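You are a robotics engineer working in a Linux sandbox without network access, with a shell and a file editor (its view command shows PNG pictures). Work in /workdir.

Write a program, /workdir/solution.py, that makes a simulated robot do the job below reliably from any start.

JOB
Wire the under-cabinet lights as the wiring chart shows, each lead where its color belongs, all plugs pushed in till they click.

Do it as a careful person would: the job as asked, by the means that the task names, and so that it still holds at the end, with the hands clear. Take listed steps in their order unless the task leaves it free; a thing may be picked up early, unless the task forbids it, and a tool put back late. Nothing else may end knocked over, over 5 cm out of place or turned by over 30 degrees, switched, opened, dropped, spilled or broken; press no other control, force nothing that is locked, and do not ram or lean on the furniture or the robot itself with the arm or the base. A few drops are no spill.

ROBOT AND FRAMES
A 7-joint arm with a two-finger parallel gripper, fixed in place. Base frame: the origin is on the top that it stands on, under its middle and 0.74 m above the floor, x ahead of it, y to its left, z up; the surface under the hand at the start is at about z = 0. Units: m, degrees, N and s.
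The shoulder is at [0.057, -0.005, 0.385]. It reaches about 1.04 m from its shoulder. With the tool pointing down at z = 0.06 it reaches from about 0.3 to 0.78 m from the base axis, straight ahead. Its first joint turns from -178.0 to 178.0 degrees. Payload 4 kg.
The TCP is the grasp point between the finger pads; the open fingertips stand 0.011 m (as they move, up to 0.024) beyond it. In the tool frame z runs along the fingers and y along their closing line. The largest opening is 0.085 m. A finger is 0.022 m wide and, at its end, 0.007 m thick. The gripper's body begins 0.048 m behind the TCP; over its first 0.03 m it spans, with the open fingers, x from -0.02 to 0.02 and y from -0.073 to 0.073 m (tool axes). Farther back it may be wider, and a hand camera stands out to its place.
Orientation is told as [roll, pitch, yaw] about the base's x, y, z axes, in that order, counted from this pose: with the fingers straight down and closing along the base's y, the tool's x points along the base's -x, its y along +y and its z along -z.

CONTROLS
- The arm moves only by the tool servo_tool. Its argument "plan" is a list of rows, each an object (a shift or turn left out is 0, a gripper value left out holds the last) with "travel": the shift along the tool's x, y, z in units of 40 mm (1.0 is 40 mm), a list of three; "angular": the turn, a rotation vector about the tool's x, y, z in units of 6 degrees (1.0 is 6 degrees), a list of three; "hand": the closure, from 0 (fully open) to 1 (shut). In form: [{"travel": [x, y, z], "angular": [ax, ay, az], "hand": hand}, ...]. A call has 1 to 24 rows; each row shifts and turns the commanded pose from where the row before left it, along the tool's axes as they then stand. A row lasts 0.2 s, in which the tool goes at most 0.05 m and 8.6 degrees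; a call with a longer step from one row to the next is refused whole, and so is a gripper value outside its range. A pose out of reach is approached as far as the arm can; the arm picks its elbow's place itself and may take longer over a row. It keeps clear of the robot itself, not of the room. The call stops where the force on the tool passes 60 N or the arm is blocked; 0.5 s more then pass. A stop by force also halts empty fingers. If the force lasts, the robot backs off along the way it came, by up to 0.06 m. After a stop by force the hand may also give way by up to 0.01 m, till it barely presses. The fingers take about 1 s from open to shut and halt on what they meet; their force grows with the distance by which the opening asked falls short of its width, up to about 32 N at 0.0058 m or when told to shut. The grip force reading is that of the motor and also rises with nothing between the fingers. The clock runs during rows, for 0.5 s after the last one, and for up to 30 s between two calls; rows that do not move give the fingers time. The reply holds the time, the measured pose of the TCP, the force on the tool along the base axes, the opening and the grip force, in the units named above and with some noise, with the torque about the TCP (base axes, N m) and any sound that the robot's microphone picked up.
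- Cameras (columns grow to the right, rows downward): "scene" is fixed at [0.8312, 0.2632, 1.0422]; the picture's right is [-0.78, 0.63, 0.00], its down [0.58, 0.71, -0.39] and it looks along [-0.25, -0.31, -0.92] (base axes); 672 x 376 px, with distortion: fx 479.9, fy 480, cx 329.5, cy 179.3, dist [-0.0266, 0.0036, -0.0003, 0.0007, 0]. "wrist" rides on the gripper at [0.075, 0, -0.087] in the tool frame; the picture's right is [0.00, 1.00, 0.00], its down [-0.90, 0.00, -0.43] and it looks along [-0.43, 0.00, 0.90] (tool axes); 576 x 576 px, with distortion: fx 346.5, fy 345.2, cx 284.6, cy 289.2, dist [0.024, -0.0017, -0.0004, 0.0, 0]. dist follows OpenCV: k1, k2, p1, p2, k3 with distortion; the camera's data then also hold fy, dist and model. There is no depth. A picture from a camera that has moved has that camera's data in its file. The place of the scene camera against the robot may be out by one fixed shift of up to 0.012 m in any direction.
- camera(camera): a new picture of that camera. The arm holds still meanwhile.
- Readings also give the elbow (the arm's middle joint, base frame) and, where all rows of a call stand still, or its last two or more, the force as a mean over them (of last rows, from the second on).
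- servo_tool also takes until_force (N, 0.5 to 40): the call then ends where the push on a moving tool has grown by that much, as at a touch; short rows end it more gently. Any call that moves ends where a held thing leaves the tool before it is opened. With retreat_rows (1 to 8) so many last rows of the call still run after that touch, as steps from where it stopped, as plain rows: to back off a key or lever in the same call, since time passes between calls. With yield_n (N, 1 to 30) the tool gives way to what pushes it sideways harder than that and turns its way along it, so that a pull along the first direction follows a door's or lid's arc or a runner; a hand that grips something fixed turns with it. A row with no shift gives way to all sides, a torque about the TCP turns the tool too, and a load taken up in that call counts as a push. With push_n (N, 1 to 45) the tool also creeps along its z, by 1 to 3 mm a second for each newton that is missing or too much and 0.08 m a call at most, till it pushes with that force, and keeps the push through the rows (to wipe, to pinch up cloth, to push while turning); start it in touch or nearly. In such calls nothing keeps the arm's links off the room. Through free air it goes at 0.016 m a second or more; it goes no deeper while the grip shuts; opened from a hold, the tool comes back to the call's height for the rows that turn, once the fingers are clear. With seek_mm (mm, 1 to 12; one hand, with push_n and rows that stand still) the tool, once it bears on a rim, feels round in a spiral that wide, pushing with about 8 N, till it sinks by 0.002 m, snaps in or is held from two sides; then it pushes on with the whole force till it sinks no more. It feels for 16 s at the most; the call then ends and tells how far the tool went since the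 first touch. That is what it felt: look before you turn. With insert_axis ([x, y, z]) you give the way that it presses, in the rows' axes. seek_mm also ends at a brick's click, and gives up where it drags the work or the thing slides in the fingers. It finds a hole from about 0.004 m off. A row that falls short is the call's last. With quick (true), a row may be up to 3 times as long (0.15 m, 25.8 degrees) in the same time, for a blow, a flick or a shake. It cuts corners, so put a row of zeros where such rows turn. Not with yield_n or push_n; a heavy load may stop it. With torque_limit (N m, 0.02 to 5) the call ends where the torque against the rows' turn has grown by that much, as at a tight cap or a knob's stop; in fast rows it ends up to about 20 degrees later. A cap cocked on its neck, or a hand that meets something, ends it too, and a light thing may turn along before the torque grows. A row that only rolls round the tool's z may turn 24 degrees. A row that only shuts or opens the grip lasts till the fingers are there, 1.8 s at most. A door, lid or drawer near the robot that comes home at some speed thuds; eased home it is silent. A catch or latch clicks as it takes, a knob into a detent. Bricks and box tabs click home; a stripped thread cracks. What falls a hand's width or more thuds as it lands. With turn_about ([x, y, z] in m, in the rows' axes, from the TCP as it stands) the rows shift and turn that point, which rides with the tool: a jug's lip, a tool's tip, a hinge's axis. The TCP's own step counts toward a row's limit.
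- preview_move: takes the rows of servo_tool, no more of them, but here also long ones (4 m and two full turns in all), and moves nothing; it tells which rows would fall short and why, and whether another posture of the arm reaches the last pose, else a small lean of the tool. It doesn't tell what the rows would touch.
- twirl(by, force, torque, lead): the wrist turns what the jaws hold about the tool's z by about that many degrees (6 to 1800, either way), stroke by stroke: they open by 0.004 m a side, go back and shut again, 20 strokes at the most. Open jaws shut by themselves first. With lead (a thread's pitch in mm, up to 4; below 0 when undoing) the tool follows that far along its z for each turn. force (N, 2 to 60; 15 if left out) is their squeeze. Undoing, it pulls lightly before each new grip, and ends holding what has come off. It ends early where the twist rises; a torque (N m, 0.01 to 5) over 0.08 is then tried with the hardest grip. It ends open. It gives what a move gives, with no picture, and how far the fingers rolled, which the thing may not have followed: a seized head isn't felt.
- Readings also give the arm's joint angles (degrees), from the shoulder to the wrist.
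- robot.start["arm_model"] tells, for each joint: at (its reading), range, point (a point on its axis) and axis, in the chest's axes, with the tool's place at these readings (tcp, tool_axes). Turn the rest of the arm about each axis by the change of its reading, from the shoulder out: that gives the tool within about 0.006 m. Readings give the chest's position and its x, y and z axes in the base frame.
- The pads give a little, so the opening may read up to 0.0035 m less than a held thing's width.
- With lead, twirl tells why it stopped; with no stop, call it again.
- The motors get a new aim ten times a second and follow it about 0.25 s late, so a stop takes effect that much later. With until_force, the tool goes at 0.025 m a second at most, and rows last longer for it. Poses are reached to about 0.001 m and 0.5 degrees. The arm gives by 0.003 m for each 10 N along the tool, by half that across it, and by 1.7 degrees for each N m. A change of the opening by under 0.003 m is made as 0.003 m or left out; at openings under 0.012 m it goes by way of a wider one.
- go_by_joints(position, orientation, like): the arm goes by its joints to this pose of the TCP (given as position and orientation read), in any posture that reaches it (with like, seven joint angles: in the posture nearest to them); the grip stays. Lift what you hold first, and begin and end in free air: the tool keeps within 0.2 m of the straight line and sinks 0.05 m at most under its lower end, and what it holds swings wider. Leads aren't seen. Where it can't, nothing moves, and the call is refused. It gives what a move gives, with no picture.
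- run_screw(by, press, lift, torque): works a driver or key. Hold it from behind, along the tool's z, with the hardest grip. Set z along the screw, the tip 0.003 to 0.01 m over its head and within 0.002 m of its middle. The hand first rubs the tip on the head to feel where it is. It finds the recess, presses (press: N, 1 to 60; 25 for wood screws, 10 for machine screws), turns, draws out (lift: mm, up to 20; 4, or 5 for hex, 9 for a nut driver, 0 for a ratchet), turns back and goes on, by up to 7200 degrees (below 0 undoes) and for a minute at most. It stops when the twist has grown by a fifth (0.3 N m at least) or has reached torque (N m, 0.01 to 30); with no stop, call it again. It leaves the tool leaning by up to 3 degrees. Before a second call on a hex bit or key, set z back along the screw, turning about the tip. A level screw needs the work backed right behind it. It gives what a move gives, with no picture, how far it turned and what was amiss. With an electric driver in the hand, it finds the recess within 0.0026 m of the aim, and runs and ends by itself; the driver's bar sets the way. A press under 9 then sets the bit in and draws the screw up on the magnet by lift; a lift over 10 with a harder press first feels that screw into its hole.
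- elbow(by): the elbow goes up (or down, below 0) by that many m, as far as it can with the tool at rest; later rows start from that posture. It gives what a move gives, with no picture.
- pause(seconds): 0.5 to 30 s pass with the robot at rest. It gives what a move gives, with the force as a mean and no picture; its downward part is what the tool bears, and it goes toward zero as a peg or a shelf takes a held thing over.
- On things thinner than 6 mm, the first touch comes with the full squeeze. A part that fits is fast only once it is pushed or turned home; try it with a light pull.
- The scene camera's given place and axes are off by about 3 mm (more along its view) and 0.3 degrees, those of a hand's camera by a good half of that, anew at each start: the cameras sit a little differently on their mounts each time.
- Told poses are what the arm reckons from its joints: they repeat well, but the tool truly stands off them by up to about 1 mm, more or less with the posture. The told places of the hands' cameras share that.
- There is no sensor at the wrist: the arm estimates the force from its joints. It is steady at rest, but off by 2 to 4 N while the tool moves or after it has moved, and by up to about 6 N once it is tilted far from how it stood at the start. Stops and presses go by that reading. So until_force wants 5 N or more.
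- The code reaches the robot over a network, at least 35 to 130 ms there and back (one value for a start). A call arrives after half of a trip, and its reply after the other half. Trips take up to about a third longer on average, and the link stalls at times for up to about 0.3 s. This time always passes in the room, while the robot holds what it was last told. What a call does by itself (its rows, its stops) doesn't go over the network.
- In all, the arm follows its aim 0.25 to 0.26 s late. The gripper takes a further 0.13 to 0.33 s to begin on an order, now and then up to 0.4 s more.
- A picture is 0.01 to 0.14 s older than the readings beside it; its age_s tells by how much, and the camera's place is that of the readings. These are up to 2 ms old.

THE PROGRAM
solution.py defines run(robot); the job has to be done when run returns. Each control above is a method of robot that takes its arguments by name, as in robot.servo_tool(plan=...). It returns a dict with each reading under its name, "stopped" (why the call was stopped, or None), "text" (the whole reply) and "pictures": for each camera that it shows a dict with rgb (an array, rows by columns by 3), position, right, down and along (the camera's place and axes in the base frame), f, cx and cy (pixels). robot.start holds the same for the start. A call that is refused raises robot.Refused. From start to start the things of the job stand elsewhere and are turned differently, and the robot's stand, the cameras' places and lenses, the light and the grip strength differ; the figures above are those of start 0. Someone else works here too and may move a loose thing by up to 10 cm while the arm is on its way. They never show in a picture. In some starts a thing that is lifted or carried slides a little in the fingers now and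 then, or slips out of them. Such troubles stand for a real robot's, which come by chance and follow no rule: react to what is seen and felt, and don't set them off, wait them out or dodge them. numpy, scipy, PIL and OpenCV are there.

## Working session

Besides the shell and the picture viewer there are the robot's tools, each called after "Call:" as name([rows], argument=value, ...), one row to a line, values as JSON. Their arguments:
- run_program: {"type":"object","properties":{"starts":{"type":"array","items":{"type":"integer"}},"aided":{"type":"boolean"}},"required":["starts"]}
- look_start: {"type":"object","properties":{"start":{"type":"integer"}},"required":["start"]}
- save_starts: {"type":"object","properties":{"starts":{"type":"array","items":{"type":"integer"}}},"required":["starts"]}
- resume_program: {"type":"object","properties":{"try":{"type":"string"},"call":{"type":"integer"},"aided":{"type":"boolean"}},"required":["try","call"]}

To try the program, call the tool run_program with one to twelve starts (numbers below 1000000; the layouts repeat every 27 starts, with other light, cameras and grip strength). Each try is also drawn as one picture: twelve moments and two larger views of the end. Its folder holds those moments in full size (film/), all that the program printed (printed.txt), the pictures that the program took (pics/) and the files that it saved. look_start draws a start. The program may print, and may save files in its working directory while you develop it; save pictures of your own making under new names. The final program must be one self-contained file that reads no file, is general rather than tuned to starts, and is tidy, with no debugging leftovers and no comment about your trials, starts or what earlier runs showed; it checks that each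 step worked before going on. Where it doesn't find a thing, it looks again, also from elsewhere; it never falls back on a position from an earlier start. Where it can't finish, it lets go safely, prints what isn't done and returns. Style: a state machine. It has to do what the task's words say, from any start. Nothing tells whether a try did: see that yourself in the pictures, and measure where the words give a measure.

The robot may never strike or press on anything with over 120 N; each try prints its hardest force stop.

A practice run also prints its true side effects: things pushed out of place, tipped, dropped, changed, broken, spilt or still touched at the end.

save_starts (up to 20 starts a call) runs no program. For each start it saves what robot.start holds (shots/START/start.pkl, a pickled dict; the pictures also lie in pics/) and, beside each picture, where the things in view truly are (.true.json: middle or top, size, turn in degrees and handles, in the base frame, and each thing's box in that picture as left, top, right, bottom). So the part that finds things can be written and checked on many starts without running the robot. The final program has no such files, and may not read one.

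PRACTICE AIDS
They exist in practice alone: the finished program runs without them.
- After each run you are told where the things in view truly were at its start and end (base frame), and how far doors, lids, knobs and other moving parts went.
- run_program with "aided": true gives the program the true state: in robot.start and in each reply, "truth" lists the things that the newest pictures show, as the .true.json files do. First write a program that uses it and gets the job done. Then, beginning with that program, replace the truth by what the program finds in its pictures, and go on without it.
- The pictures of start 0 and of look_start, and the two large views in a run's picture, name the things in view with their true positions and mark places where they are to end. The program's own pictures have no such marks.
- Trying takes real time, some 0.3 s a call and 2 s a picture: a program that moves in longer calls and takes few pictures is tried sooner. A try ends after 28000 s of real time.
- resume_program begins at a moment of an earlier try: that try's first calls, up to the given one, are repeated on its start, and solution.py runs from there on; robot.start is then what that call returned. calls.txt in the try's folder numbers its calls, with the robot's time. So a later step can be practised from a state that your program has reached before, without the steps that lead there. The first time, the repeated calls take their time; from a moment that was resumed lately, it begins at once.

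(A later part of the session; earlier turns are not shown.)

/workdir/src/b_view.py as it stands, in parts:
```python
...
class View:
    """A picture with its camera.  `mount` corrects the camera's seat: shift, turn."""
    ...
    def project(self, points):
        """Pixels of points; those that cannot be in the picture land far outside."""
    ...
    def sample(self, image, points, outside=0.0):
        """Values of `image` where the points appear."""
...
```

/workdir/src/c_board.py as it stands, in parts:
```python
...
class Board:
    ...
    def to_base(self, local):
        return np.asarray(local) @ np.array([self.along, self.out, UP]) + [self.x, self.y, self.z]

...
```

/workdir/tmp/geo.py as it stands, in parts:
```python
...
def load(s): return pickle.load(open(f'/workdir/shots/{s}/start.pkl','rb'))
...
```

```bash
cd /workdir; mkdir -p data; for d in runs/009_* runs/010_*; do cp $d/data.pkl data/$(echo $d | sed 's/.*start//').pkl; done; cat > tmp/lib.py <<'E'
import pickle,time,json,glob,sys,os
exec(''.join(open(f).read() for f in sorted(glob.glob('/workdir/src/[a-f]_*.py'))))
np.set_printoptions(precision=4,suppress=True,linewidth=200)
def data(s):
    D=pickle.load(open(f'/workdir/data/{s}.pkl','rb')); D['B']=Board(*D['board']); return D
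def rect(view,board,ur,nr,z,res):
    u,n=np.meshgrid(np.arange(ur[0],ur[1],res),np.arange(nr[0],nr[1],res))
    return view.sample(view.rgb,board.to_base(np.dstack([u,n,0*u+z])))
def save(ims,cols,name='tmp/a.png'):
    ims=list(ims); h=max(i.shape[0] for i in ims); w=max(i.shape[1] for i in ims)
    ims=[cv2.copyMakeBorder(np.ascontiguousarray(i),0,h-i.shape[0],0,w-i.shape[1],0) for i in ims]
    while len(ims)%cols: ims.append(ims[0]*0)
    cv2.imwrite('/workdir/'+name,np.vstack([np.hstack(ims[i:i+cols]) for i in range(0,len(ims),cols)])[...,::-1])
ALL=sorted(int(os.path.basename(f)[:-4]) for f in glob.glob('/workdir/data/*.pkl'))
E
cat > tmp/t2.py <<'E'
exec(open('/workdir/tmp/lib.py').read())
# photo-consistency of tops over height, many starts
D=[data(s) for s in ALL if s!=26]
V=[(View(p,d['mount']),d['B']) for d in D for p in d['holes']+d['over']]
def stack(ur,nr,z,res):
    out=[]
    for v,b in V:
        u,n=np.meshgrid(np.arange(ur[0],ur[1],res),np.arange(nr[0],nr[1],res)); X=b.to_base(np.dstack([u,n,0*u+z]))
        px=v.project(X); g=v.sample(v.rgb.astype('f4'),X,np.nan); g[px[...,1]>335]=np.nan; out.append(g)
    return np.array(out)
import warnings; warnings.simplefilter('ignore')
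for nm,ur,nr in [('driver',(-0.31,-0.28),(-0.02,-0.004)),('sensor',(-0.24,-0.21),(-0.04,-0.004)),('dimmer',(-0.175,-0.07),(-0.05,-0.004)),('nose1',(-0.008,0.008),(-0.018,-0.002)),('splitter',(0.07,0.21),(-0.035,-0.003))]:
    sc=[]
    zs=np.arange(0.040,0.060,0.001)
    for z in zs:
        m=np.nanmean(stack(ur,nr,z,0.0005),0).mean(2); sc.append(np.abs(cv2.Laplacian(cv2.GaussianBlur(m,(0,0),1),-1)).mean())
    print(nm,zs[np.argmax(sc)])
ims=[]
for z in (0.052,0.046,0.018):
    m=np.nan_to_num(np.nanmedian(stack((-0.45,0.50),(-0.13,0.04),z,0.0005),0)).astype('u1')
    for u in np.arange(-0.4,0.5,0.02): cv2.line(m,(int((u+0.45)/0.0005+.5),0),(int((u+0.45)/0.0005+.5),20 if abs(u*10-round(u*10))<0.01 else 8),(255,0,0),1)
    for n in np.arange(-0.12,0.04,0.02): cv2.line(m,(0,int((n+0.13)/0.0005+.5)),(30 if abs(n)>1e-6 else 1900,int((n+0.13)/0.0005+.5)),(255,0,0),1)
    ims.append(m)
save(ims,1)
E
python3 tmp/t2.py
```

```text
driver 0.05800000000000002
sensor 0.05100000000000001
dimmer 0.055000000000000014
nose1 0.04700000000000001
splitter 0.055000000000000014
```

View /workdir/tmp/a.png

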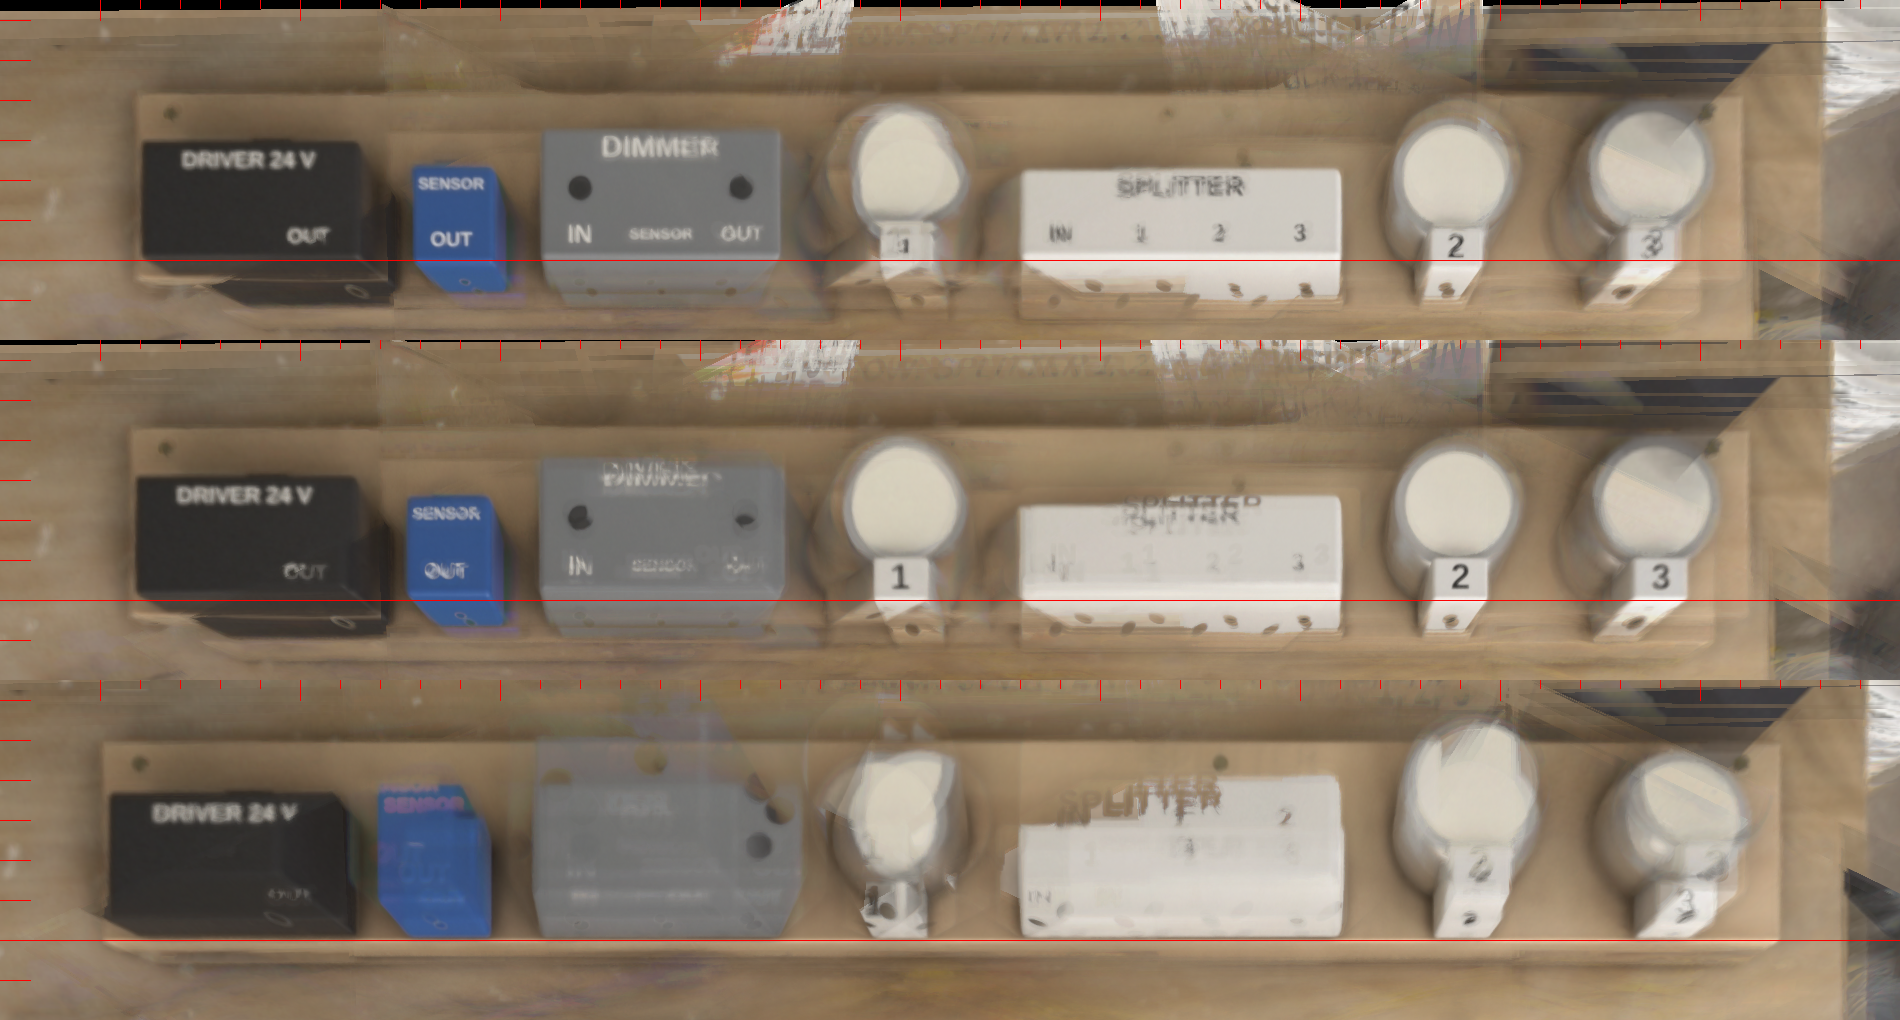

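```bash
cd /workdir; ls; ls src tmp data runs; cat src/a_head.py src/b_view.py src/c_board.py
```

```text
data
pics
runs
shots
solution.py
src
start0
tmp
data:
1.pkl
10.pkl
12.pkl
14.pkl
16.pkl
18.pkl
2.pkl
21.pkl
24.pkl
25.pkl
26.pkl
5.pkl
7.pkl

runs:
002_start1
004_start0
005_start0
006_start0
007_start0
008_start0
009_start12
010_start1
010_start10
010_start14
010_start16
010_start18
010_start2
010_start21
010_start24
010_start25
010_start26
010_start5
010_start7

src:
a_head.py
b_view.py
c_board.py
e_arm.py

tmp:
a.png
b0.pkl
base.py
boards.pkl
collect.py
geo.py
lib.py
m.py
mont.py
r2.py
r3.py
rect.py
sc0.png
sc1.png
sc2.png
t1.py
t2.py
tri.py
wr0.png
wr1.png
wr2.png
"""Wires the under-cabinet lights as the chart shows.

Black: driver OUT to dimmer IN.  Blue: sensor OUT to dimmer SENSOR.
Red: dimmer OUT to splitter IN.  Yellow: splitter 1, 2, 3 to puck 1, 2, 3.

The board frame has its origin on the table under the socket of puck 1, u along
the row of sockets toward puck 3, n out of the sockets and z up.  Lengths are in
metres and angles in degrees unless a name says otherwise.
"""
import itertools
from dataclasses import dataclass, field

import cv2
import numpy as np
from scipy import ndimage
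from scipy.optimize import least_squares, minimize
from scipy.spatial import cKDTree
from scipy.spatial.transform import Rotation

# The kit: each socket's place along the board, and the chart's connections.
SOCKETS = {
    "driver OUT": -0.295, "sensor OUT": -0.225, "dimmer IN": -0.160,
    "dimmer SENSOR": -0.120, "dimmer OUT": -0.080, "puck 1": 0.0,
    "splitter IN": 0.080, "splitter 1": 0.120, "splitter 2": 0.160,
    "splitter 3": 0.200, "puck 2": 0.280, "puck 3": 0.380,
}
CHART = (
    ("black", "driver OUT", "dimmer IN"),
    ("blue", "sensor OUT", "dimmer SENSOR"),
    ("red", "dimmer OUT", "splitter IN"),
    ("yellow", "puck 1", "splitter 1"),
    ("yellow", "splitter 2", "puck 2"),
    ("yellow", "splitter 3", "puck 3"),
)
SOCKET_Z = 0.032
# Tops of the units: u from, u to, n from, n to, height, lightness, warmth.
UNIT_TOPS = (
    (-0.380, -0.270, -0.060, 0.0, 0.050, -1.0, 0.0),
    (-0.245, -0.205, -0.050, 0.0, 0.048, -0.3, -0.5),
    (-0.180, -0.060, -0.060, 0.0, 0.050, -0.2, 0.0),
    (-0.020, 0.020, -0.068, -0.024, 0.044, 0.4, 0.03),
    (0.060, 0.220, -0.045, 0.0, 0.050, 0.4, 0.03),
    (0.260, 0.300, -0.068, -0.024, 0.044, 0.4, 0.03),
    (0.360, 0.400, -0.068, -0.024, 0.044, 0.4, 0.03),
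)
BOARD_U, BOARD_N, BOARD_Z = (-0.400, 0.432), (-0.105, 0.006), 0.018

# The hand, in its own axes.
FULL_OPENING = 0.085
CAMERA_SEAT = np.array([0.075, 0.0, -0.087])
CAMERA_TILT = 25.5
CLEAR_ROWS = 318                      # the hand camera's rows that the fingers never cover
FINGER_REACH = 0.0238                 # from the TCP to the tips of nearly shut fingers
FINGER_WIDTH, FINGER_THICKNESS = 0.022, 0.007
WRIST_REACH = (0.27, 0.705)           # from the shoulder to the wrist, clear of the elbow's ends
UP = np.array([0.0, 0.0, 1.0])
DOWNWARD = np.diag([-1.0, 1.0, -1.0])


def unit(v):
    return v / np.linalg.norm(v, axis=-1, keepdims=True)


def wrap(angle):
    return (angle + 180.0) % 360.0 - 180.0


def heading(v):
    return float(np.degrees(np.arctan2(v[1], v[0])))


def direction(yaw, rise=0.0):
    a, b = np.radians(yaw), np.radians(rise)
    return np.array([np.cos(a) * np.cos(b), np.sin(a) * np.cos(b), np.sin(b)])


def turn(axis, angle):
    return Rotation.from_euler(axis, angle, degrees=True).as_matrix()


# ---------------------------------------------------------------- pictures

class View:
    """A picture with its camera.  `mount` corrects the camera's seat: shift, turn."""

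    def __init__(self, picture, mount=np.zeros(6)):
        self.picture = picture
        self.rgb = picture["rgb"]
        told = np.array([picture["right"], picture["down"], picture["along"]], float)
        self.origin = np.asarray(picture["position"], float) + mount[:3] @ told
        self.axes = Rotation.from_rotvec(mount[3:]).as_matrix() @ told
        self.focal = np.array([picture["f"], picture.get("fy", picture["f"])])
        self.middle = np.array([picture["cx"], picture["cy"]])
        self.dist = np.array(picture.get("dist", np.zeros(5)), float)

    def project(self, points):
        """Pixels of points; those that cannot be in the picture land far outside."""
        c = (np.asarray(points) - self.origin) @ self.axes.T
        depth = np.maximum(c[..., 2], 1e-3)
        x, y = c[..., 0] / depth, c[..., 1] / depth
        k1, k2, p1, p2 = self.dist[:4]
        r2 = x * x + y * y
        gain = 1 + r2 * (k1 + k2 * r2)
        flat = np.stack([x * gain + 2 * p1 * x * y + p2 * (r2 + 2 * x * x),
                         y * gain + p1 * (r2 + 2 * y * y) + 2 * p2 * x * y], -1)
        return np.where((r2 < 3)[..., None], flat * self.focal + self.middle, -1e3)

    def rays(self, pixels):
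        matrix = np.array([[self.focal[0], 0, self.middle[0]],
                           [0, self.focal[1], self.middle[1]], [0, 0, 1]])
        flat = cv2.undistortPoints(np.asarray(pixels, float).reshape(-1, 1, 2), matrix, self.dist)
        return unit(np.c_[flat[:, 0], np.ones(len(flat))] @ self.axes)

    def on_level(self, pixels, z):
        rays = self.rays(pixels)
        return self.origin + rays * ((z - self.origin[2]) / np.minimum(rays[:, 2], -1e-3))[:, None]

    def sample(self, image, points, outside=0.0):
        """Values of `image` where the points appear."""
        pixels = self.project(points).astype(np.float32)
        flat = pixels.reshape(-1, 2)
        padded = np.resize(flat, (-(-len(flat) // 1024), 1024, 2))
        values = cv2.remap(image, padded, None, cv2.INTER_LINEAR, borderValue=(outside,) * 4)
        values = values.reshape((-1,) + image.shape[2:])[:len(flat)]
        return values.reshape(pixels.shape[:-1] + image.shape[2:])


# ---------------------------------------------------------------- the board

@dataclass
class Board:
    x: float
    y: float
    yaw: float
    z: float = 0.0

    @property
    def along(self):
        return direction(self.yaw)

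    @property
    def out(self):
        return direction(self.yaw - 90.0)

    @property
    def inward_yaw(self):
        return wrap(self.yaw + 90.0)

    def to_base(self, local):
        return np.asarray(local) @ np.array([self.along, self.out, UP]) + [self.x, self.y, self.z]

    def to_local(self, point):
        return (np.asarray(point) - [self.x, self.y, self.z]) @ np.array([self.along, self.out, UP]).T

    def socket(self, name):
        return self.to_base([SOCKETS[name], 0.0, SOCKET_Z])


def board_pattern(step):
    """Points on the units and the wood round them, with the lightness and warmth due there."""
    points, looks = [], []
    for u0, u1, n0, n1, z, lightness, warmth in UNIT_TOPS:
        for u in np.linspace(u0 + 0.003, u1 - 0.003, int((u1 - u0) / step) + 2):
            for n in np.linspace(n0 + 0.003, n1 - 0.003, int((n1 - n0) / step) + 2):
                points.append((u, n, z))
                looks.append((lightness, warmth))
    wood = [(u, n, 0.0) for u in np.arange(-0.39, 0.43, 2 * step) for n in (0.025, 0.07, 0.12)]
    wood += [(u, -0.004, BOARD_Z) for u in (-0.045, 0.04, 0.24, 0.32, 0.34, 0.415) for _ in range(3)]
    return np.array(points + wood), np.array(looks + [(0.0, 0.22)] * len(wood))


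def tone(view):
    """Lightness and warmth of each pixel."""
    rgb = cv2.GaussianBlur(view.rgb.astype(np.float32), (0, 0), 1.0) + 12.0
    return np.dstack([np.log(rgb.mean(2) / 160.0),
                      (rgb[..., 0] - rgb[..., 2]) / (rgb[..., 0] + rgb[..., 2])])


def board_scores(views, tones, poses, pattern):
    """How well each pose (x, y, yaw) explains the views, 1 at best."""
    points, looks = pattern
    c, s = np.cos(np.radians(poses[:, 2:])), np.sin(np.radians(poses[:, 2:]))
    placed = np.stack([poses[:, :1] + points[:, 0] * c + points[:, 1] * s,
                       poses[:, 1:2] + points[:, 0] * s - points[:, 1] * c,
                       points[:, 2] + 0 * c], -1)
    seen = np.concatenate([v.sample(t, placed, np.nan) for v, t in zip(views, tones)], 1)
    due = np.tile(looks, (len(views), 1))
    valid = np.isfinite(seen)
    count = np.maximum(valid.sum(1, keepdims=True), 1)
    seen, due = np.where(valid, seen, 0.0), due * valid
    seen = (seen - seen.sum(1, keepdims=True) / count) * valid
    due = (due - due.sum(1, keepdims=True) / count) * valid
    match = (seen * due).sum(1) / np.sqrt((seen ** 2).sum(1) * (due ** 2).sum(1) + 0.05)
    return match.mean(1) * np.minimum(1.0, count[:, 0, 0] / (0.6 * len(points)))


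def refine_board(views, pose):
    tones, pattern = [tone(v) for v in views], board_pattern(0.008)
    steps = np.array(list(itertools.product((-1, 0, 1), repeat=3)))
    pose = np.array(pose, float)
    for size in (0.012, 0.012, 0.006, 0.006, 0.003, 0.003, 0.0015, 0.0015):
        poses = pose + steps * [size, size, size * 120]
        scores = board_scores(views, tones, poses, pattern)
        pose = poses[scores.argmax()]
    return Board(*pose), float(scores.max())


def search_board(view):
    """The best pose of the board in one view, tried round everything blue."""
    shades = tone(view)
    rows, columns = np.nonzero(shades[..., 1] < -0.15)
    if len(rows) == 0:
        return None, 0.0
    spots = view.on_level(np.c_[columns, rows], UNIT_TOPS[1][4])[:, :2]
    spots = np.unique(np.round(spots[np.hypot(*spots.T) < 1.1] / 0.02), axis=0) * 0.02
    if len(spots) == 0:
        return None, 0.0
    pattern, found = board_pattern(0.03), []
    for yaw in np.arange(0.0, 360.0, 3.0):
        shift = Board(0.0, 0.0, yaw).to_base([SOCKETS["sensor OUT"], -0.025, 0.0])[:2]
        poses = np.c_[spots - shift, np.full(len(spots), yaw)]
        scores = board_scores([view], [shades], poses, pattern)
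        found.append((scores.max(), tuple(poses[scores.argmax()])))
    return max((refine_board([view], pose) for _, pose in sorted(found)[-4:]), key=lambda f: f[1])


def find_hole(view, board, name, reach):
    """Pixel of a socket's dark hole within `reach` of where it is expected, or None."""
    step = 0.0004
    span = np.arange(-reach - 0.007, reach + 0.007, step)
    across, up = np.meshgrid(span, span)
    face = board.socket(name) + across[..., None] * board.along + up[..., None] * UP
    pixels = view.project(face)
    if pixels.min() < 0 or pixels[..., 0].max() > view.rgb.shape[1] or pixels[..., 1].max() > CLEAR_ROWS:
        return None
    patch = np.log(view.sample(view.rgb.max(2).astype(np.float32), face) + 10.0)
    radius = 0.0018 if "sensor" in name.lower() else 0.0028
    gap = np.hypot(*np.mgrid[-16:17, -16:17]) * step
    core, ring = gap < 0.8 * radius, (gap > radius + 0.0012) & (gap < 0.0064)
    inner = cv2.filter2D(patch, -1, core / core.sum())
    around = cv2.filter2D(patch, -1, ring / ring.sum())
    spread = np.sqrt(np.maximum(cv2.filter2D(patch ** 2, -1, ring / ring.sum()) - around ** 2, 0))
    contrast = (around - inner - 1.5 * spread)[16:-16, 16:-16]
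    if contrast.max() < 0.2:
        return None
    row, column = np.array(np.unravel_index(contrast.argmax(), contrast.shape)) + 16
    near = np.hypot(across - span[column], up - span[row]) < radius + 0.0012
    dark = np.clip(np.exp(around[row, column]) * 0.85 - np.exp(patch), 0, None) * near
    return view.project((face * dark[..., None]).sum((0, 1)) / dark.sum())


def fit_sockets(pictures, board, mount, reach):
    """Fits the board's pose and the camera's seat to the holes seen.  Also gives the holes that agree."""
    seen = []
    for index, picture in enumerate(pictures):
        for name in SOCKETS:
            pixel = find_hole(View(picture, mount), board, name, reach)
            if pixel is not None:
                seen.append((index, name, pixel))
    if len(seen) < 4:
        return board, mount, []

    def misses(x):
        trial, views = Board(*x[:4]), [View(p, x[4:]) for p in pictures]
        return np.array([views[i].project(trial.socket(name)) - pixel for i, name, pixel in seen])

    def residuals(x):
        return np.r_[misses(x).ravel() / 0.5, x[3] / 0.001, x[4:7] / 0.002, x[7:] / 0.003]

    x = np.r_[board.x, board.y, board.yaw, board.z, mount]
    for softness in (8.0, 1.5):
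        x = least_squares(residuals, x, loss="cauchy", f_scale=softness,
                          x_scale=[0.001, 0.001, 0.1] + [0.001] * 7).x
    agreeing = [name for (_, name, _), miss in zip(seen, misses(x)) if np.hypot(*miss) < 2.0]
    return Board(*x[:4]), x[4:], agreeing
```

```bash
cd /workdir; cat src/e_arm.py; cat tmp/collect.py; cat tmp/lib.py; cat tmp/m.py
```

```text
# ---------------------------------------------------------------- the arm

def attitude(yaw, lean=0.0, roll=0.0):
    """Tool axes with the camera behind a pin that heads along `yaw`.

    `lean` tips the fingers toward the pin's heading, `roll` turns them about it.
    """
    return turn("z", yaw) @ turn("x", roll) @ turn("y", -lean) @ DOWNWARD


def swing_and_twist(axes):
    """Splits tool axes into a tilt from straight down and a turn about the vertical."""
    normal = np.cross(-UP, axes[:, 2])
    size = np.linalg.norm(normal)
    swing = normal / max(size, 1e-9) * np.arctan2(size, -axes[2, 2])
    return swing, heading(-(Rotation.from_rotvec(-swing).as_matrix() @ axes)[:, 0])


class Blocked(Exception):
    """A move did not get where it was meant to."""


class Arm:
    """Moves the tool, and keeps track of the pose that it was last sent to."""

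    def __init__(self, robot):
        self.robot = robot
        self.reading = robot.start
        model = robot.start["arm_model"]
        self.shoulder = np.add(robot.start["chest position"], model["point"][0][:2] + [model["point"][1][2]])
        self.hand_length = np.linalg.norm(np.subtract(model["tcp"], model["point"][5]))
        self.aim = self.pose
        last_joint = self.reading["joint angles"][6]
        self.winding = last_joint + wrap(self.winding_at(*self.aim) - last_joint)
        self.mount = np.zeros(6)
        self.heard = ""

    @property
    def pose(self):
        axes = Rotation.from_euler("xyz", self.reading["orientation"], degrees=True).as_matrix()
        return np.array(self.reading["position"], float), axes @ DOWNWARD

    @property
    def opening(self):
        return self.reading["opening"]

    def wrist(self, position, axes):
        return position - self.hand_length * axes[:, 2] - self.shoulder

    def shortfall(self, position, axes):
        """How far the wrist lies beyond its reach (above 0) or inside it (below 0)."""
        distance = np.linalg.norm(self.wrist(position, axes))
        return distance - np.clip(distance, *WRIST_REACH)

    def winding_at(self, position, axes):
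        """The last joint's angle that a pose needs with the elbow upright."""
        return wrap(swing_and_twist(axes)[1] - heading(self.wrist(position, axes)) - 180.0)

    def within_reach(self, position, axes, pivot):
        """The pose tilted about `pivot` just enough for the wrist to get there."""
        for _ in range(60):
            miss = self.shortfall(position, axes)
            if abs(miss) < 1e-4:
                break
            hinge = unit(np.cross(self.wrist(position, axes), UP))
            tilt = Rotation.from_rotvec(hinge * np.clip(miss / 0.4, -0.03, 0.03)).as_matrix()
            position, axes = pivot + tilt @ (position - pivot), tilt @ axes
        return position, axes

    def course(self, start, winding, goal, goal_winding, step, free):
        """Poses along a straight line, turning so that the last joint ends at `goal_winding`."""
        (p0, a0), (p1, a1) = start, goal
        (s0, t0), (s1, t1) = swing_and_twist(a0), swing_and_twist(a1)
        sweep = goal_winding - winding + wrap(heading(self.wrist(p1, a1)) - heading(self.wrist(p0, a0)))
        twist = sweep + wrap(t1 - t0 - sweep)
        angle = np.hypot(twist, np.degrees(np.linalg.norm(s1 - s0)))
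        count = int(np.ceil(max(np.linalg.norm(p1 - p0) / step, angle / 7.0, 1.0)))
        poses = []
        for share in np.arange(1, count + 1) / count:
            position = p0 + share * (p1 - p0)
            axes = Rotation.from_rotvec(s0 + share * (s1 - s0)).as_matrix() @ attitude(t0 + share * twist)
            poses.append(self.within_reach(position, axes, position) if free else (position, axes))
        return poses

    @staticmethod
    def rows(start, poses):
        rows, (position, axes) = [], start
        for goal, goal_axes in poses:
            spin = Rotation.from_matrix(axes.T @ goal_axes).as_rotvec()
            parts = int(np.ceil(max(np.degrees(np.linalg.norm(spin)) / 8.4, 1.0)))
            shift = (goal - position) / parts
            for _ in range(parts):
                rows.append({"travel": (axes.T @ shift / 0.04).tolist(),
                             "angular": (np.degrees(spin) / parts / 6.0).tolist()})
                axes = axes @ Rotation.from_rotvec(spin / parts).as_matrix()
            position = goal
        return rows

    def servo(self, rows, **options):
        self.reading = self.robot.servo_tool(plan=rows, **options)
        self.heard += str(self.reading.get("heard", ""))
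        return self.reading["stopped"]

    def adopt(self, pose):
        self.winding += wrap(self.winding_at(*pose) - self.winding)
        self.aim = pose

    def move(self, *poses, winding=None, opening=None, step=0.04, free=False):
        """Goes through the poses; raises Blocked if it is stopped or ends elsewhere.

        The last joint ends at `winding` (if not given, wherever is nearest).  With
        `free`, the hand may tilt on the way to stay within reach.
        """
        path, start, wound = [], self.aim, self.winding
        for pose in poses:
            near = wound if winding is None or np.allclose(pose[1], start[1]) else winding
            goal_winding = near + wrap(self.winding_at(*pose) - near)
            path += self.course(start, wound, pose, goal_winding, step, free)
            start, wound = path[-1], goal_winding
        rows = self.rows(self.aim, path)
        if opening is not None:
            rows[0]["hand"] = 1.0 - opening / FULL_OPENING
        stopped = None
        while rows and not stopped:
            stopped, rows = self.servo(rows[:24]), rows[24:]
        position, axes = self.pose
        astray = Rotation.from_matrix(axes.T @ start[1]).magnitude() > 0.06
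        if stopped or astray or np.linalg.norm(position - start[0]) > 0.004:
            last_joint = self.reading["joint angles"][6]
            self.aim = self.pose
            self.winding = last_joint + wrap(self.winding_at(*self.aim) - last_joint)
            raise Blocked(stopped or "the arm fell short")
        self.aim, self.winding = start, wound

    def shift(self, offset, **options):
        self.move((self.aim[0] + offset, self.aim[1]), **options)

    def feel(self, offset, force):
        """Shifts slowly until the push has grown by `force`.  Tells whether it has."""
        position, axes = self.aim
        path = self.course(self.aim, self.winding, (position + offset, axes), self.winding,
                           max(0.002, np.linalg.norm(offset) / 20), False)
        stopped = self.servo(self.rows(self.aim, path), until_force=force)
        if not stopped:
            self.aim = (position + offset, axes)
        elif "row's line" in stopped:
            self.aim = (position + unit(offset) * ((self.pose[0] - position) @ unit(offset)), axes)
        else:
            self.adopt(self.pose)
        return bool(stopped)

    def grip(self, opening):
        self.servo([{"hand": 1.0 - opening / FULL_OPENING}])

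    def picture(self):
        self.reading = self.robot.camera(camera="wrist")
        return View(self.reading["pictures"]["wrist"], self.mount)

    def viewpoint(self, target, distance, yaw, slant, off_axis=20.0):
        """The pose from which the camera sees `target`, `slant` off the vertical."""
        axes = attitude(yaw, slant + off_axis - CAMERA_TILT)
        sight = direction(yaw, slant - 90.0)
        return self.within_reach(target - distance * sight - axes @ CAMERA_SEAT, axes, target)

    def travel(self, pose, opening=None, clear=0.09):
        """Goes to a pose with an empty hand, above everything on the board."""
        (start, axes), goal = self.aim, pose[0]
        poses = [pose]
        if np.linalg.norm((goal - start)[:2]) > 0.02 or not np.allclose(axes, pose[1], atol=0.2):
            if start[2] < clear:
                poses.insert(0, (np.r_[start[:2], clear], axes))
            if goal[2] < clear:
                poses.insert(-1, (np.r_[goal[:2], clear], pose[1]))
        self.move(*poses, winding=self.winding_at(*pose), opening=opening, free=True)


import pickle
def run(robot):
    np.set_printoptions(precision=4,suppress=True,linewidth=200)
    arm=Arm(robot); D={}
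    board,sc=search_board(View(robot.start['pictures']['scene']))
    print('scene',board,sc)
    side=np.sign(board.to_local(arm.aim[0])[0]) or 1
    views=[]
    for u in (0.19*side,-0.19*side):
        arm.travel(arm.viewpoint(board.to_base([u,0.11,0]),0.46,board.inward_yaw,0),opening=0.085)
        views.append(arm.picture())
    D['over']=[v.picture for v in views]
    board,sc=refine_board(views,(board.x,board.y,board.yaw)); print('wrist',board,sc)
    pics=[]
    for u,dy,slant,dist in [(-0.17,25,40,0.2),(-0.12,-25,30,0.2),(0.06,0,45,0.19),(0.16,30,35,0.2),(0.29,-25,40,0.22)][::int(side)]:
        arm.travel(arm.viewpoint(board.to_base([u,0,SOCKET_Z]),dist,board.inward_yaw+dy,slant,off_axis=8))
        pics.append(arm.picture().picture)
    D['holes']=pics
    mount=np.zeros(6)
    for reach in (0.008,0.003):
        board,mount,ok=fit_sockets(pics,board,mount,reach); print(board,mount*1000,len(ok),len(set(ok)))
    arm.mount=mount; D['board']=(board.x,board.y,board.yaw,board.z); D['mount']=mount
    D['survey']=[]
    for u in (0.19*side,-0.19*side):
        arm.travel(arm.viewpoint(board.to_base([u,0.16,0]),0.42,board.inward_yaw,0))
        D['survey'].append(arm.picture().picture)
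    pickle.dump(D,open('data.pkl','wb'))
    for name in ['driver OUT','sensor OUT','puck 2','puck 3']:
        best=None
        for lean in range(0,36,5):
            for roll in range(-30,31,5):
                A=attitude(board.inward_yaw,lean,roll); ps=[board.socket(name)+n*board.out-0.019*A[:,2] for n in (0.01,0.04)]
                if all(arm.shortfall(p,A)==0 for p in ps):
                    c=lean**2+roll**2
                    if best is None or c<best[0]: best=(c,lean,roll,ps,A)
        if best is None: print(name,'NO POSE'); continue
        c,lean,roll,ps,A=best
        try:
            arm.travel((ps[1]+0.01*UP,A),opening=0.013); arm.move((ps[0]+0.008*board.out+0.01*UP,A),step=0.01)
            print(name,lean,roll,'ok',(arm.pose[0]-arm.aim[0])*1000,arm.reading['joint angles'],round(arm.winding),arm.reading['elbow'][2],arm.reading['wrist_force'])
            arm.shift(0.02*board.out)
        except Blocked as e: print(name,lean,roll,'BLOCKED',e,arm.reading['text'])
    arm.shift(0.1*UP,free=True)
import pickle,time,json,glob,sys,os
exec(''.join(open(f).read() for f in sorted(glob.glob('/workdir/src/[a-f]_*.py'))))
np.set_printoptions(precision=4,suppress=True,linewidth=200)
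def data(s):
    D=pickle.load(open(f'/workdir/data/{s}.pkl','rb')); D['B']=Board(*D['board']); return D
def rect(view,board,ur,nr,z,res):
    u,n=np.meshgrid(np.arange(ur[0],ur[1],res),np.arange(nr[0],nr[1],res))
    return view.sample(view.rgb,board.to_base(np.dstack([u,n,0*u+z])))
def save(ims,cols,name='tmp/a.png'):
    ims=list(ims); h=max(i.shape[0] for i in ims); w=max(i.shape[1] for i in ims)
    ims=[cv2.copyMakeBorder(np.ascontiguousarray(i),0,h-i.shape[0],0,w-i.shape[1],0) for i in ims]
    while len(ims)%cols: ims.append(ims[0]*0)
    cv2.imwrite('/workdir/'+name,np.vstack([np.hstack(ims[i:i+cols]) for i in range(0,len(ims),cols)])[...,::-1])
ALL=sorted(int(os.path.basename(f)[:-4]) for f in glob.glob('/workdir/data/*.pkl'))
import sys, cv2, numpy as np
# usage: m.py out cols scale files...
out,cols,sc=sys.argv[1],int(sys.argv[2]),float(sys.argv[3])
ims=[]
for f in sys.argv[4:]:
    im=cv2.imread(f)
    im=cv2.resize(im,None,fx=sc,fy=sc,interpolation=cv2.INTER_AREA if sc<1 else cv2.INTER_CUBIC)
    cv2.putText(im,f.split('/')[-1][:-4],(4,14),0,0.5,(255,0,255),1)
    ims.append(im)
h=max(i.shape[0] for i in ims); w=max(i.shape[1] for i in ims)
ims=[cv2.copyMakeBorder(i,0,h-i.shape[0],0,w-i.shape[1],0) for i in ims]
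while len(ims)%cols: ims.append(np.zeros_like(ims[0]))
cv2.imwrite(out,np.vstack([np.hstack(ims[i:i+cols]) for i in range(0,len(ims),cols)]))
```

View /workdir/start0/pics/000_scene.png

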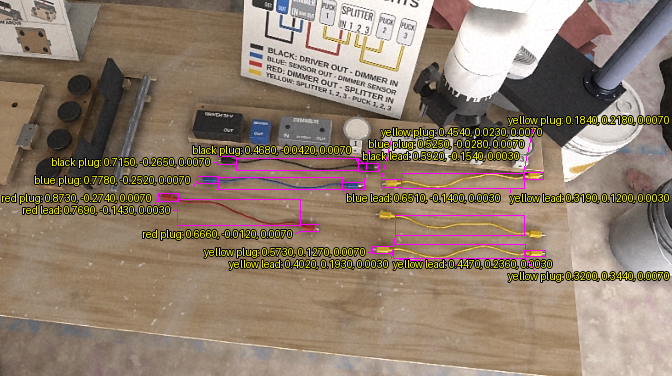

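```bash
cd /workdir; cat > tmp/v1.py <<'EOF'
exec(open('/workdir/tmp/lib.py').read())
ims=[]
for s in [1,5,14]:
    D=data(s)
    for p in D['survey']: ims.append(p['rgb'])
save([ims[i] for i in (0,2,4,1,3,5)],3)
EOF
python tmp/v1.py; cat shots/0/pics/*wrist*.true.json | head -c 2500; ls shots/0 shots/0/pics
```

```text
{"time_s": 0.0, "things": [{"name": "black lead", "centre": [0.592, -0.154, 0.003], "corners": [[0.7, -0.251, 0.006], [0.7, -0.251, 0.006], [0.483, -0.055, 0.006], [0.483, -0.055, 0.006]], "top_z": 0.006, "box": [63, 204, 167, 344]}, {"name": "black plug", "centre": [0.715, -0.265, 0.007], "size": [0.013, 0.013, 0.046], "yaw": -156.0, "tilt": 90, "foot_top_z": [0.0, 0.013], "box": [48, 342, 65, 361]}, {"name": "black plug", "centre": [0.468, -0.042, 0.007], "size": [0.013, 0.013, 0.046], "yaw": -163.0, "tilt": 90, "foot_top_z": [0.0, 0.013], "box": [165, 179, 188, 208]}, {"name": "blue lead", "centre": [0.651, -0.14, 0.003], "corners": [[0.76, -0.237, 0.006], [0.76, -0.237, 0.006], [0.542, -0.043, 0.006], [0.542, -0.043, 0.006]], "top_z": 0.006, "box": [82, 248, 183, 375]}, {"name": "blue plug", "centre": [0.778, -0.252, 0.007], "size": [0.013, 0.013, 0.05], "yaw": -171.0, "tilt": 90, "foot_top_z": [0.0, 0.013], "box": [68, 372, 84, 392]}, {"name": "blue plug", "centre": [0.525, -0.028, 0.007], "size": [0.013, 0.013, 0.05], "yaw": -180.0, "tilt": 90, "foot_top_z": [0.0, 0.013], "box": [181, 223, 204, 251]}, {"name": "red lead", "centre": [0.769, -0.143, 0.003], "corners": [[0.86, -0.257, 0.006], [0.679, -0.029, 0.006], [0.679, -0.029, 0.006], [0.86, -0.257, 0.006]], "top_z": 0.006, "box": [165, 331, 203, 366]}, {"name": "red plug", "centre": [0.873, -0.274, 0.007], "size": [0.013, 0.013, 0.046], "yaw": -172.0, "tilt": 90, "foot_top_z": [0.0, 0.013]}, {"name":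 "red plug", "centre": [0.666, -0.012, 0.007], "size": [0.013, 0.013, 0.046], "yaw": -161.0, "tilt": 90, "foot_top_z": [0.0, 0.013], "box": [202, 316, 225, 334]}, {"name": "yellow lead", "centre": [0.319, 0.12, 0.003], "corners": [[0.437, 0.035, 0.006], [0.437, 0.035, 0.006], [0.201, 0.206, 0.006], [0.201, 0.206, 0.006]], "top_z": 0.006, "box": [233, -3, 330, 167]}, {"name": "yellow plug", "centre": [0.454, 0.023, 0.007], "size": [0.013, 0.013, 0.046], "yaw": 78.0, "tilt": 90, "foot_top_z": [0.0, 0.013], "box": [216, 166, 237, 197]}, {"name": "yellow plug", "centre": [0.184, 0.218, 0.007], "size": [0.013, 0.013, 0.046], "yaw": 73.0, "tilt": 90, "foot_top_z": [0.0, 0.013]}, {"name": "yellow lead", "centre": [0.447, 0.236, 0.003], "corners": [[0.558, 0.141, 0.006], [0.558, 0.141, 0.006], [0.336, 0.331, 0.006], [0.336, 0.331, 0.006]], "top_z": 0.006, "box": [316, 70, 496, 258]}, {"name": "yellow plug", "centre": [0.573, 0.127, 0.007], "size": [0.013, 0.013, 0.046], "yaw": 73.0, "tilt": 90, "foot_top_z": [shots/0:
pics
start.pkl

shots/0/pics:
000_scene.json
000_scene.png
000_scene.true.json
000_wrist.json
000_wrist.png
000_wrist.true.json
```

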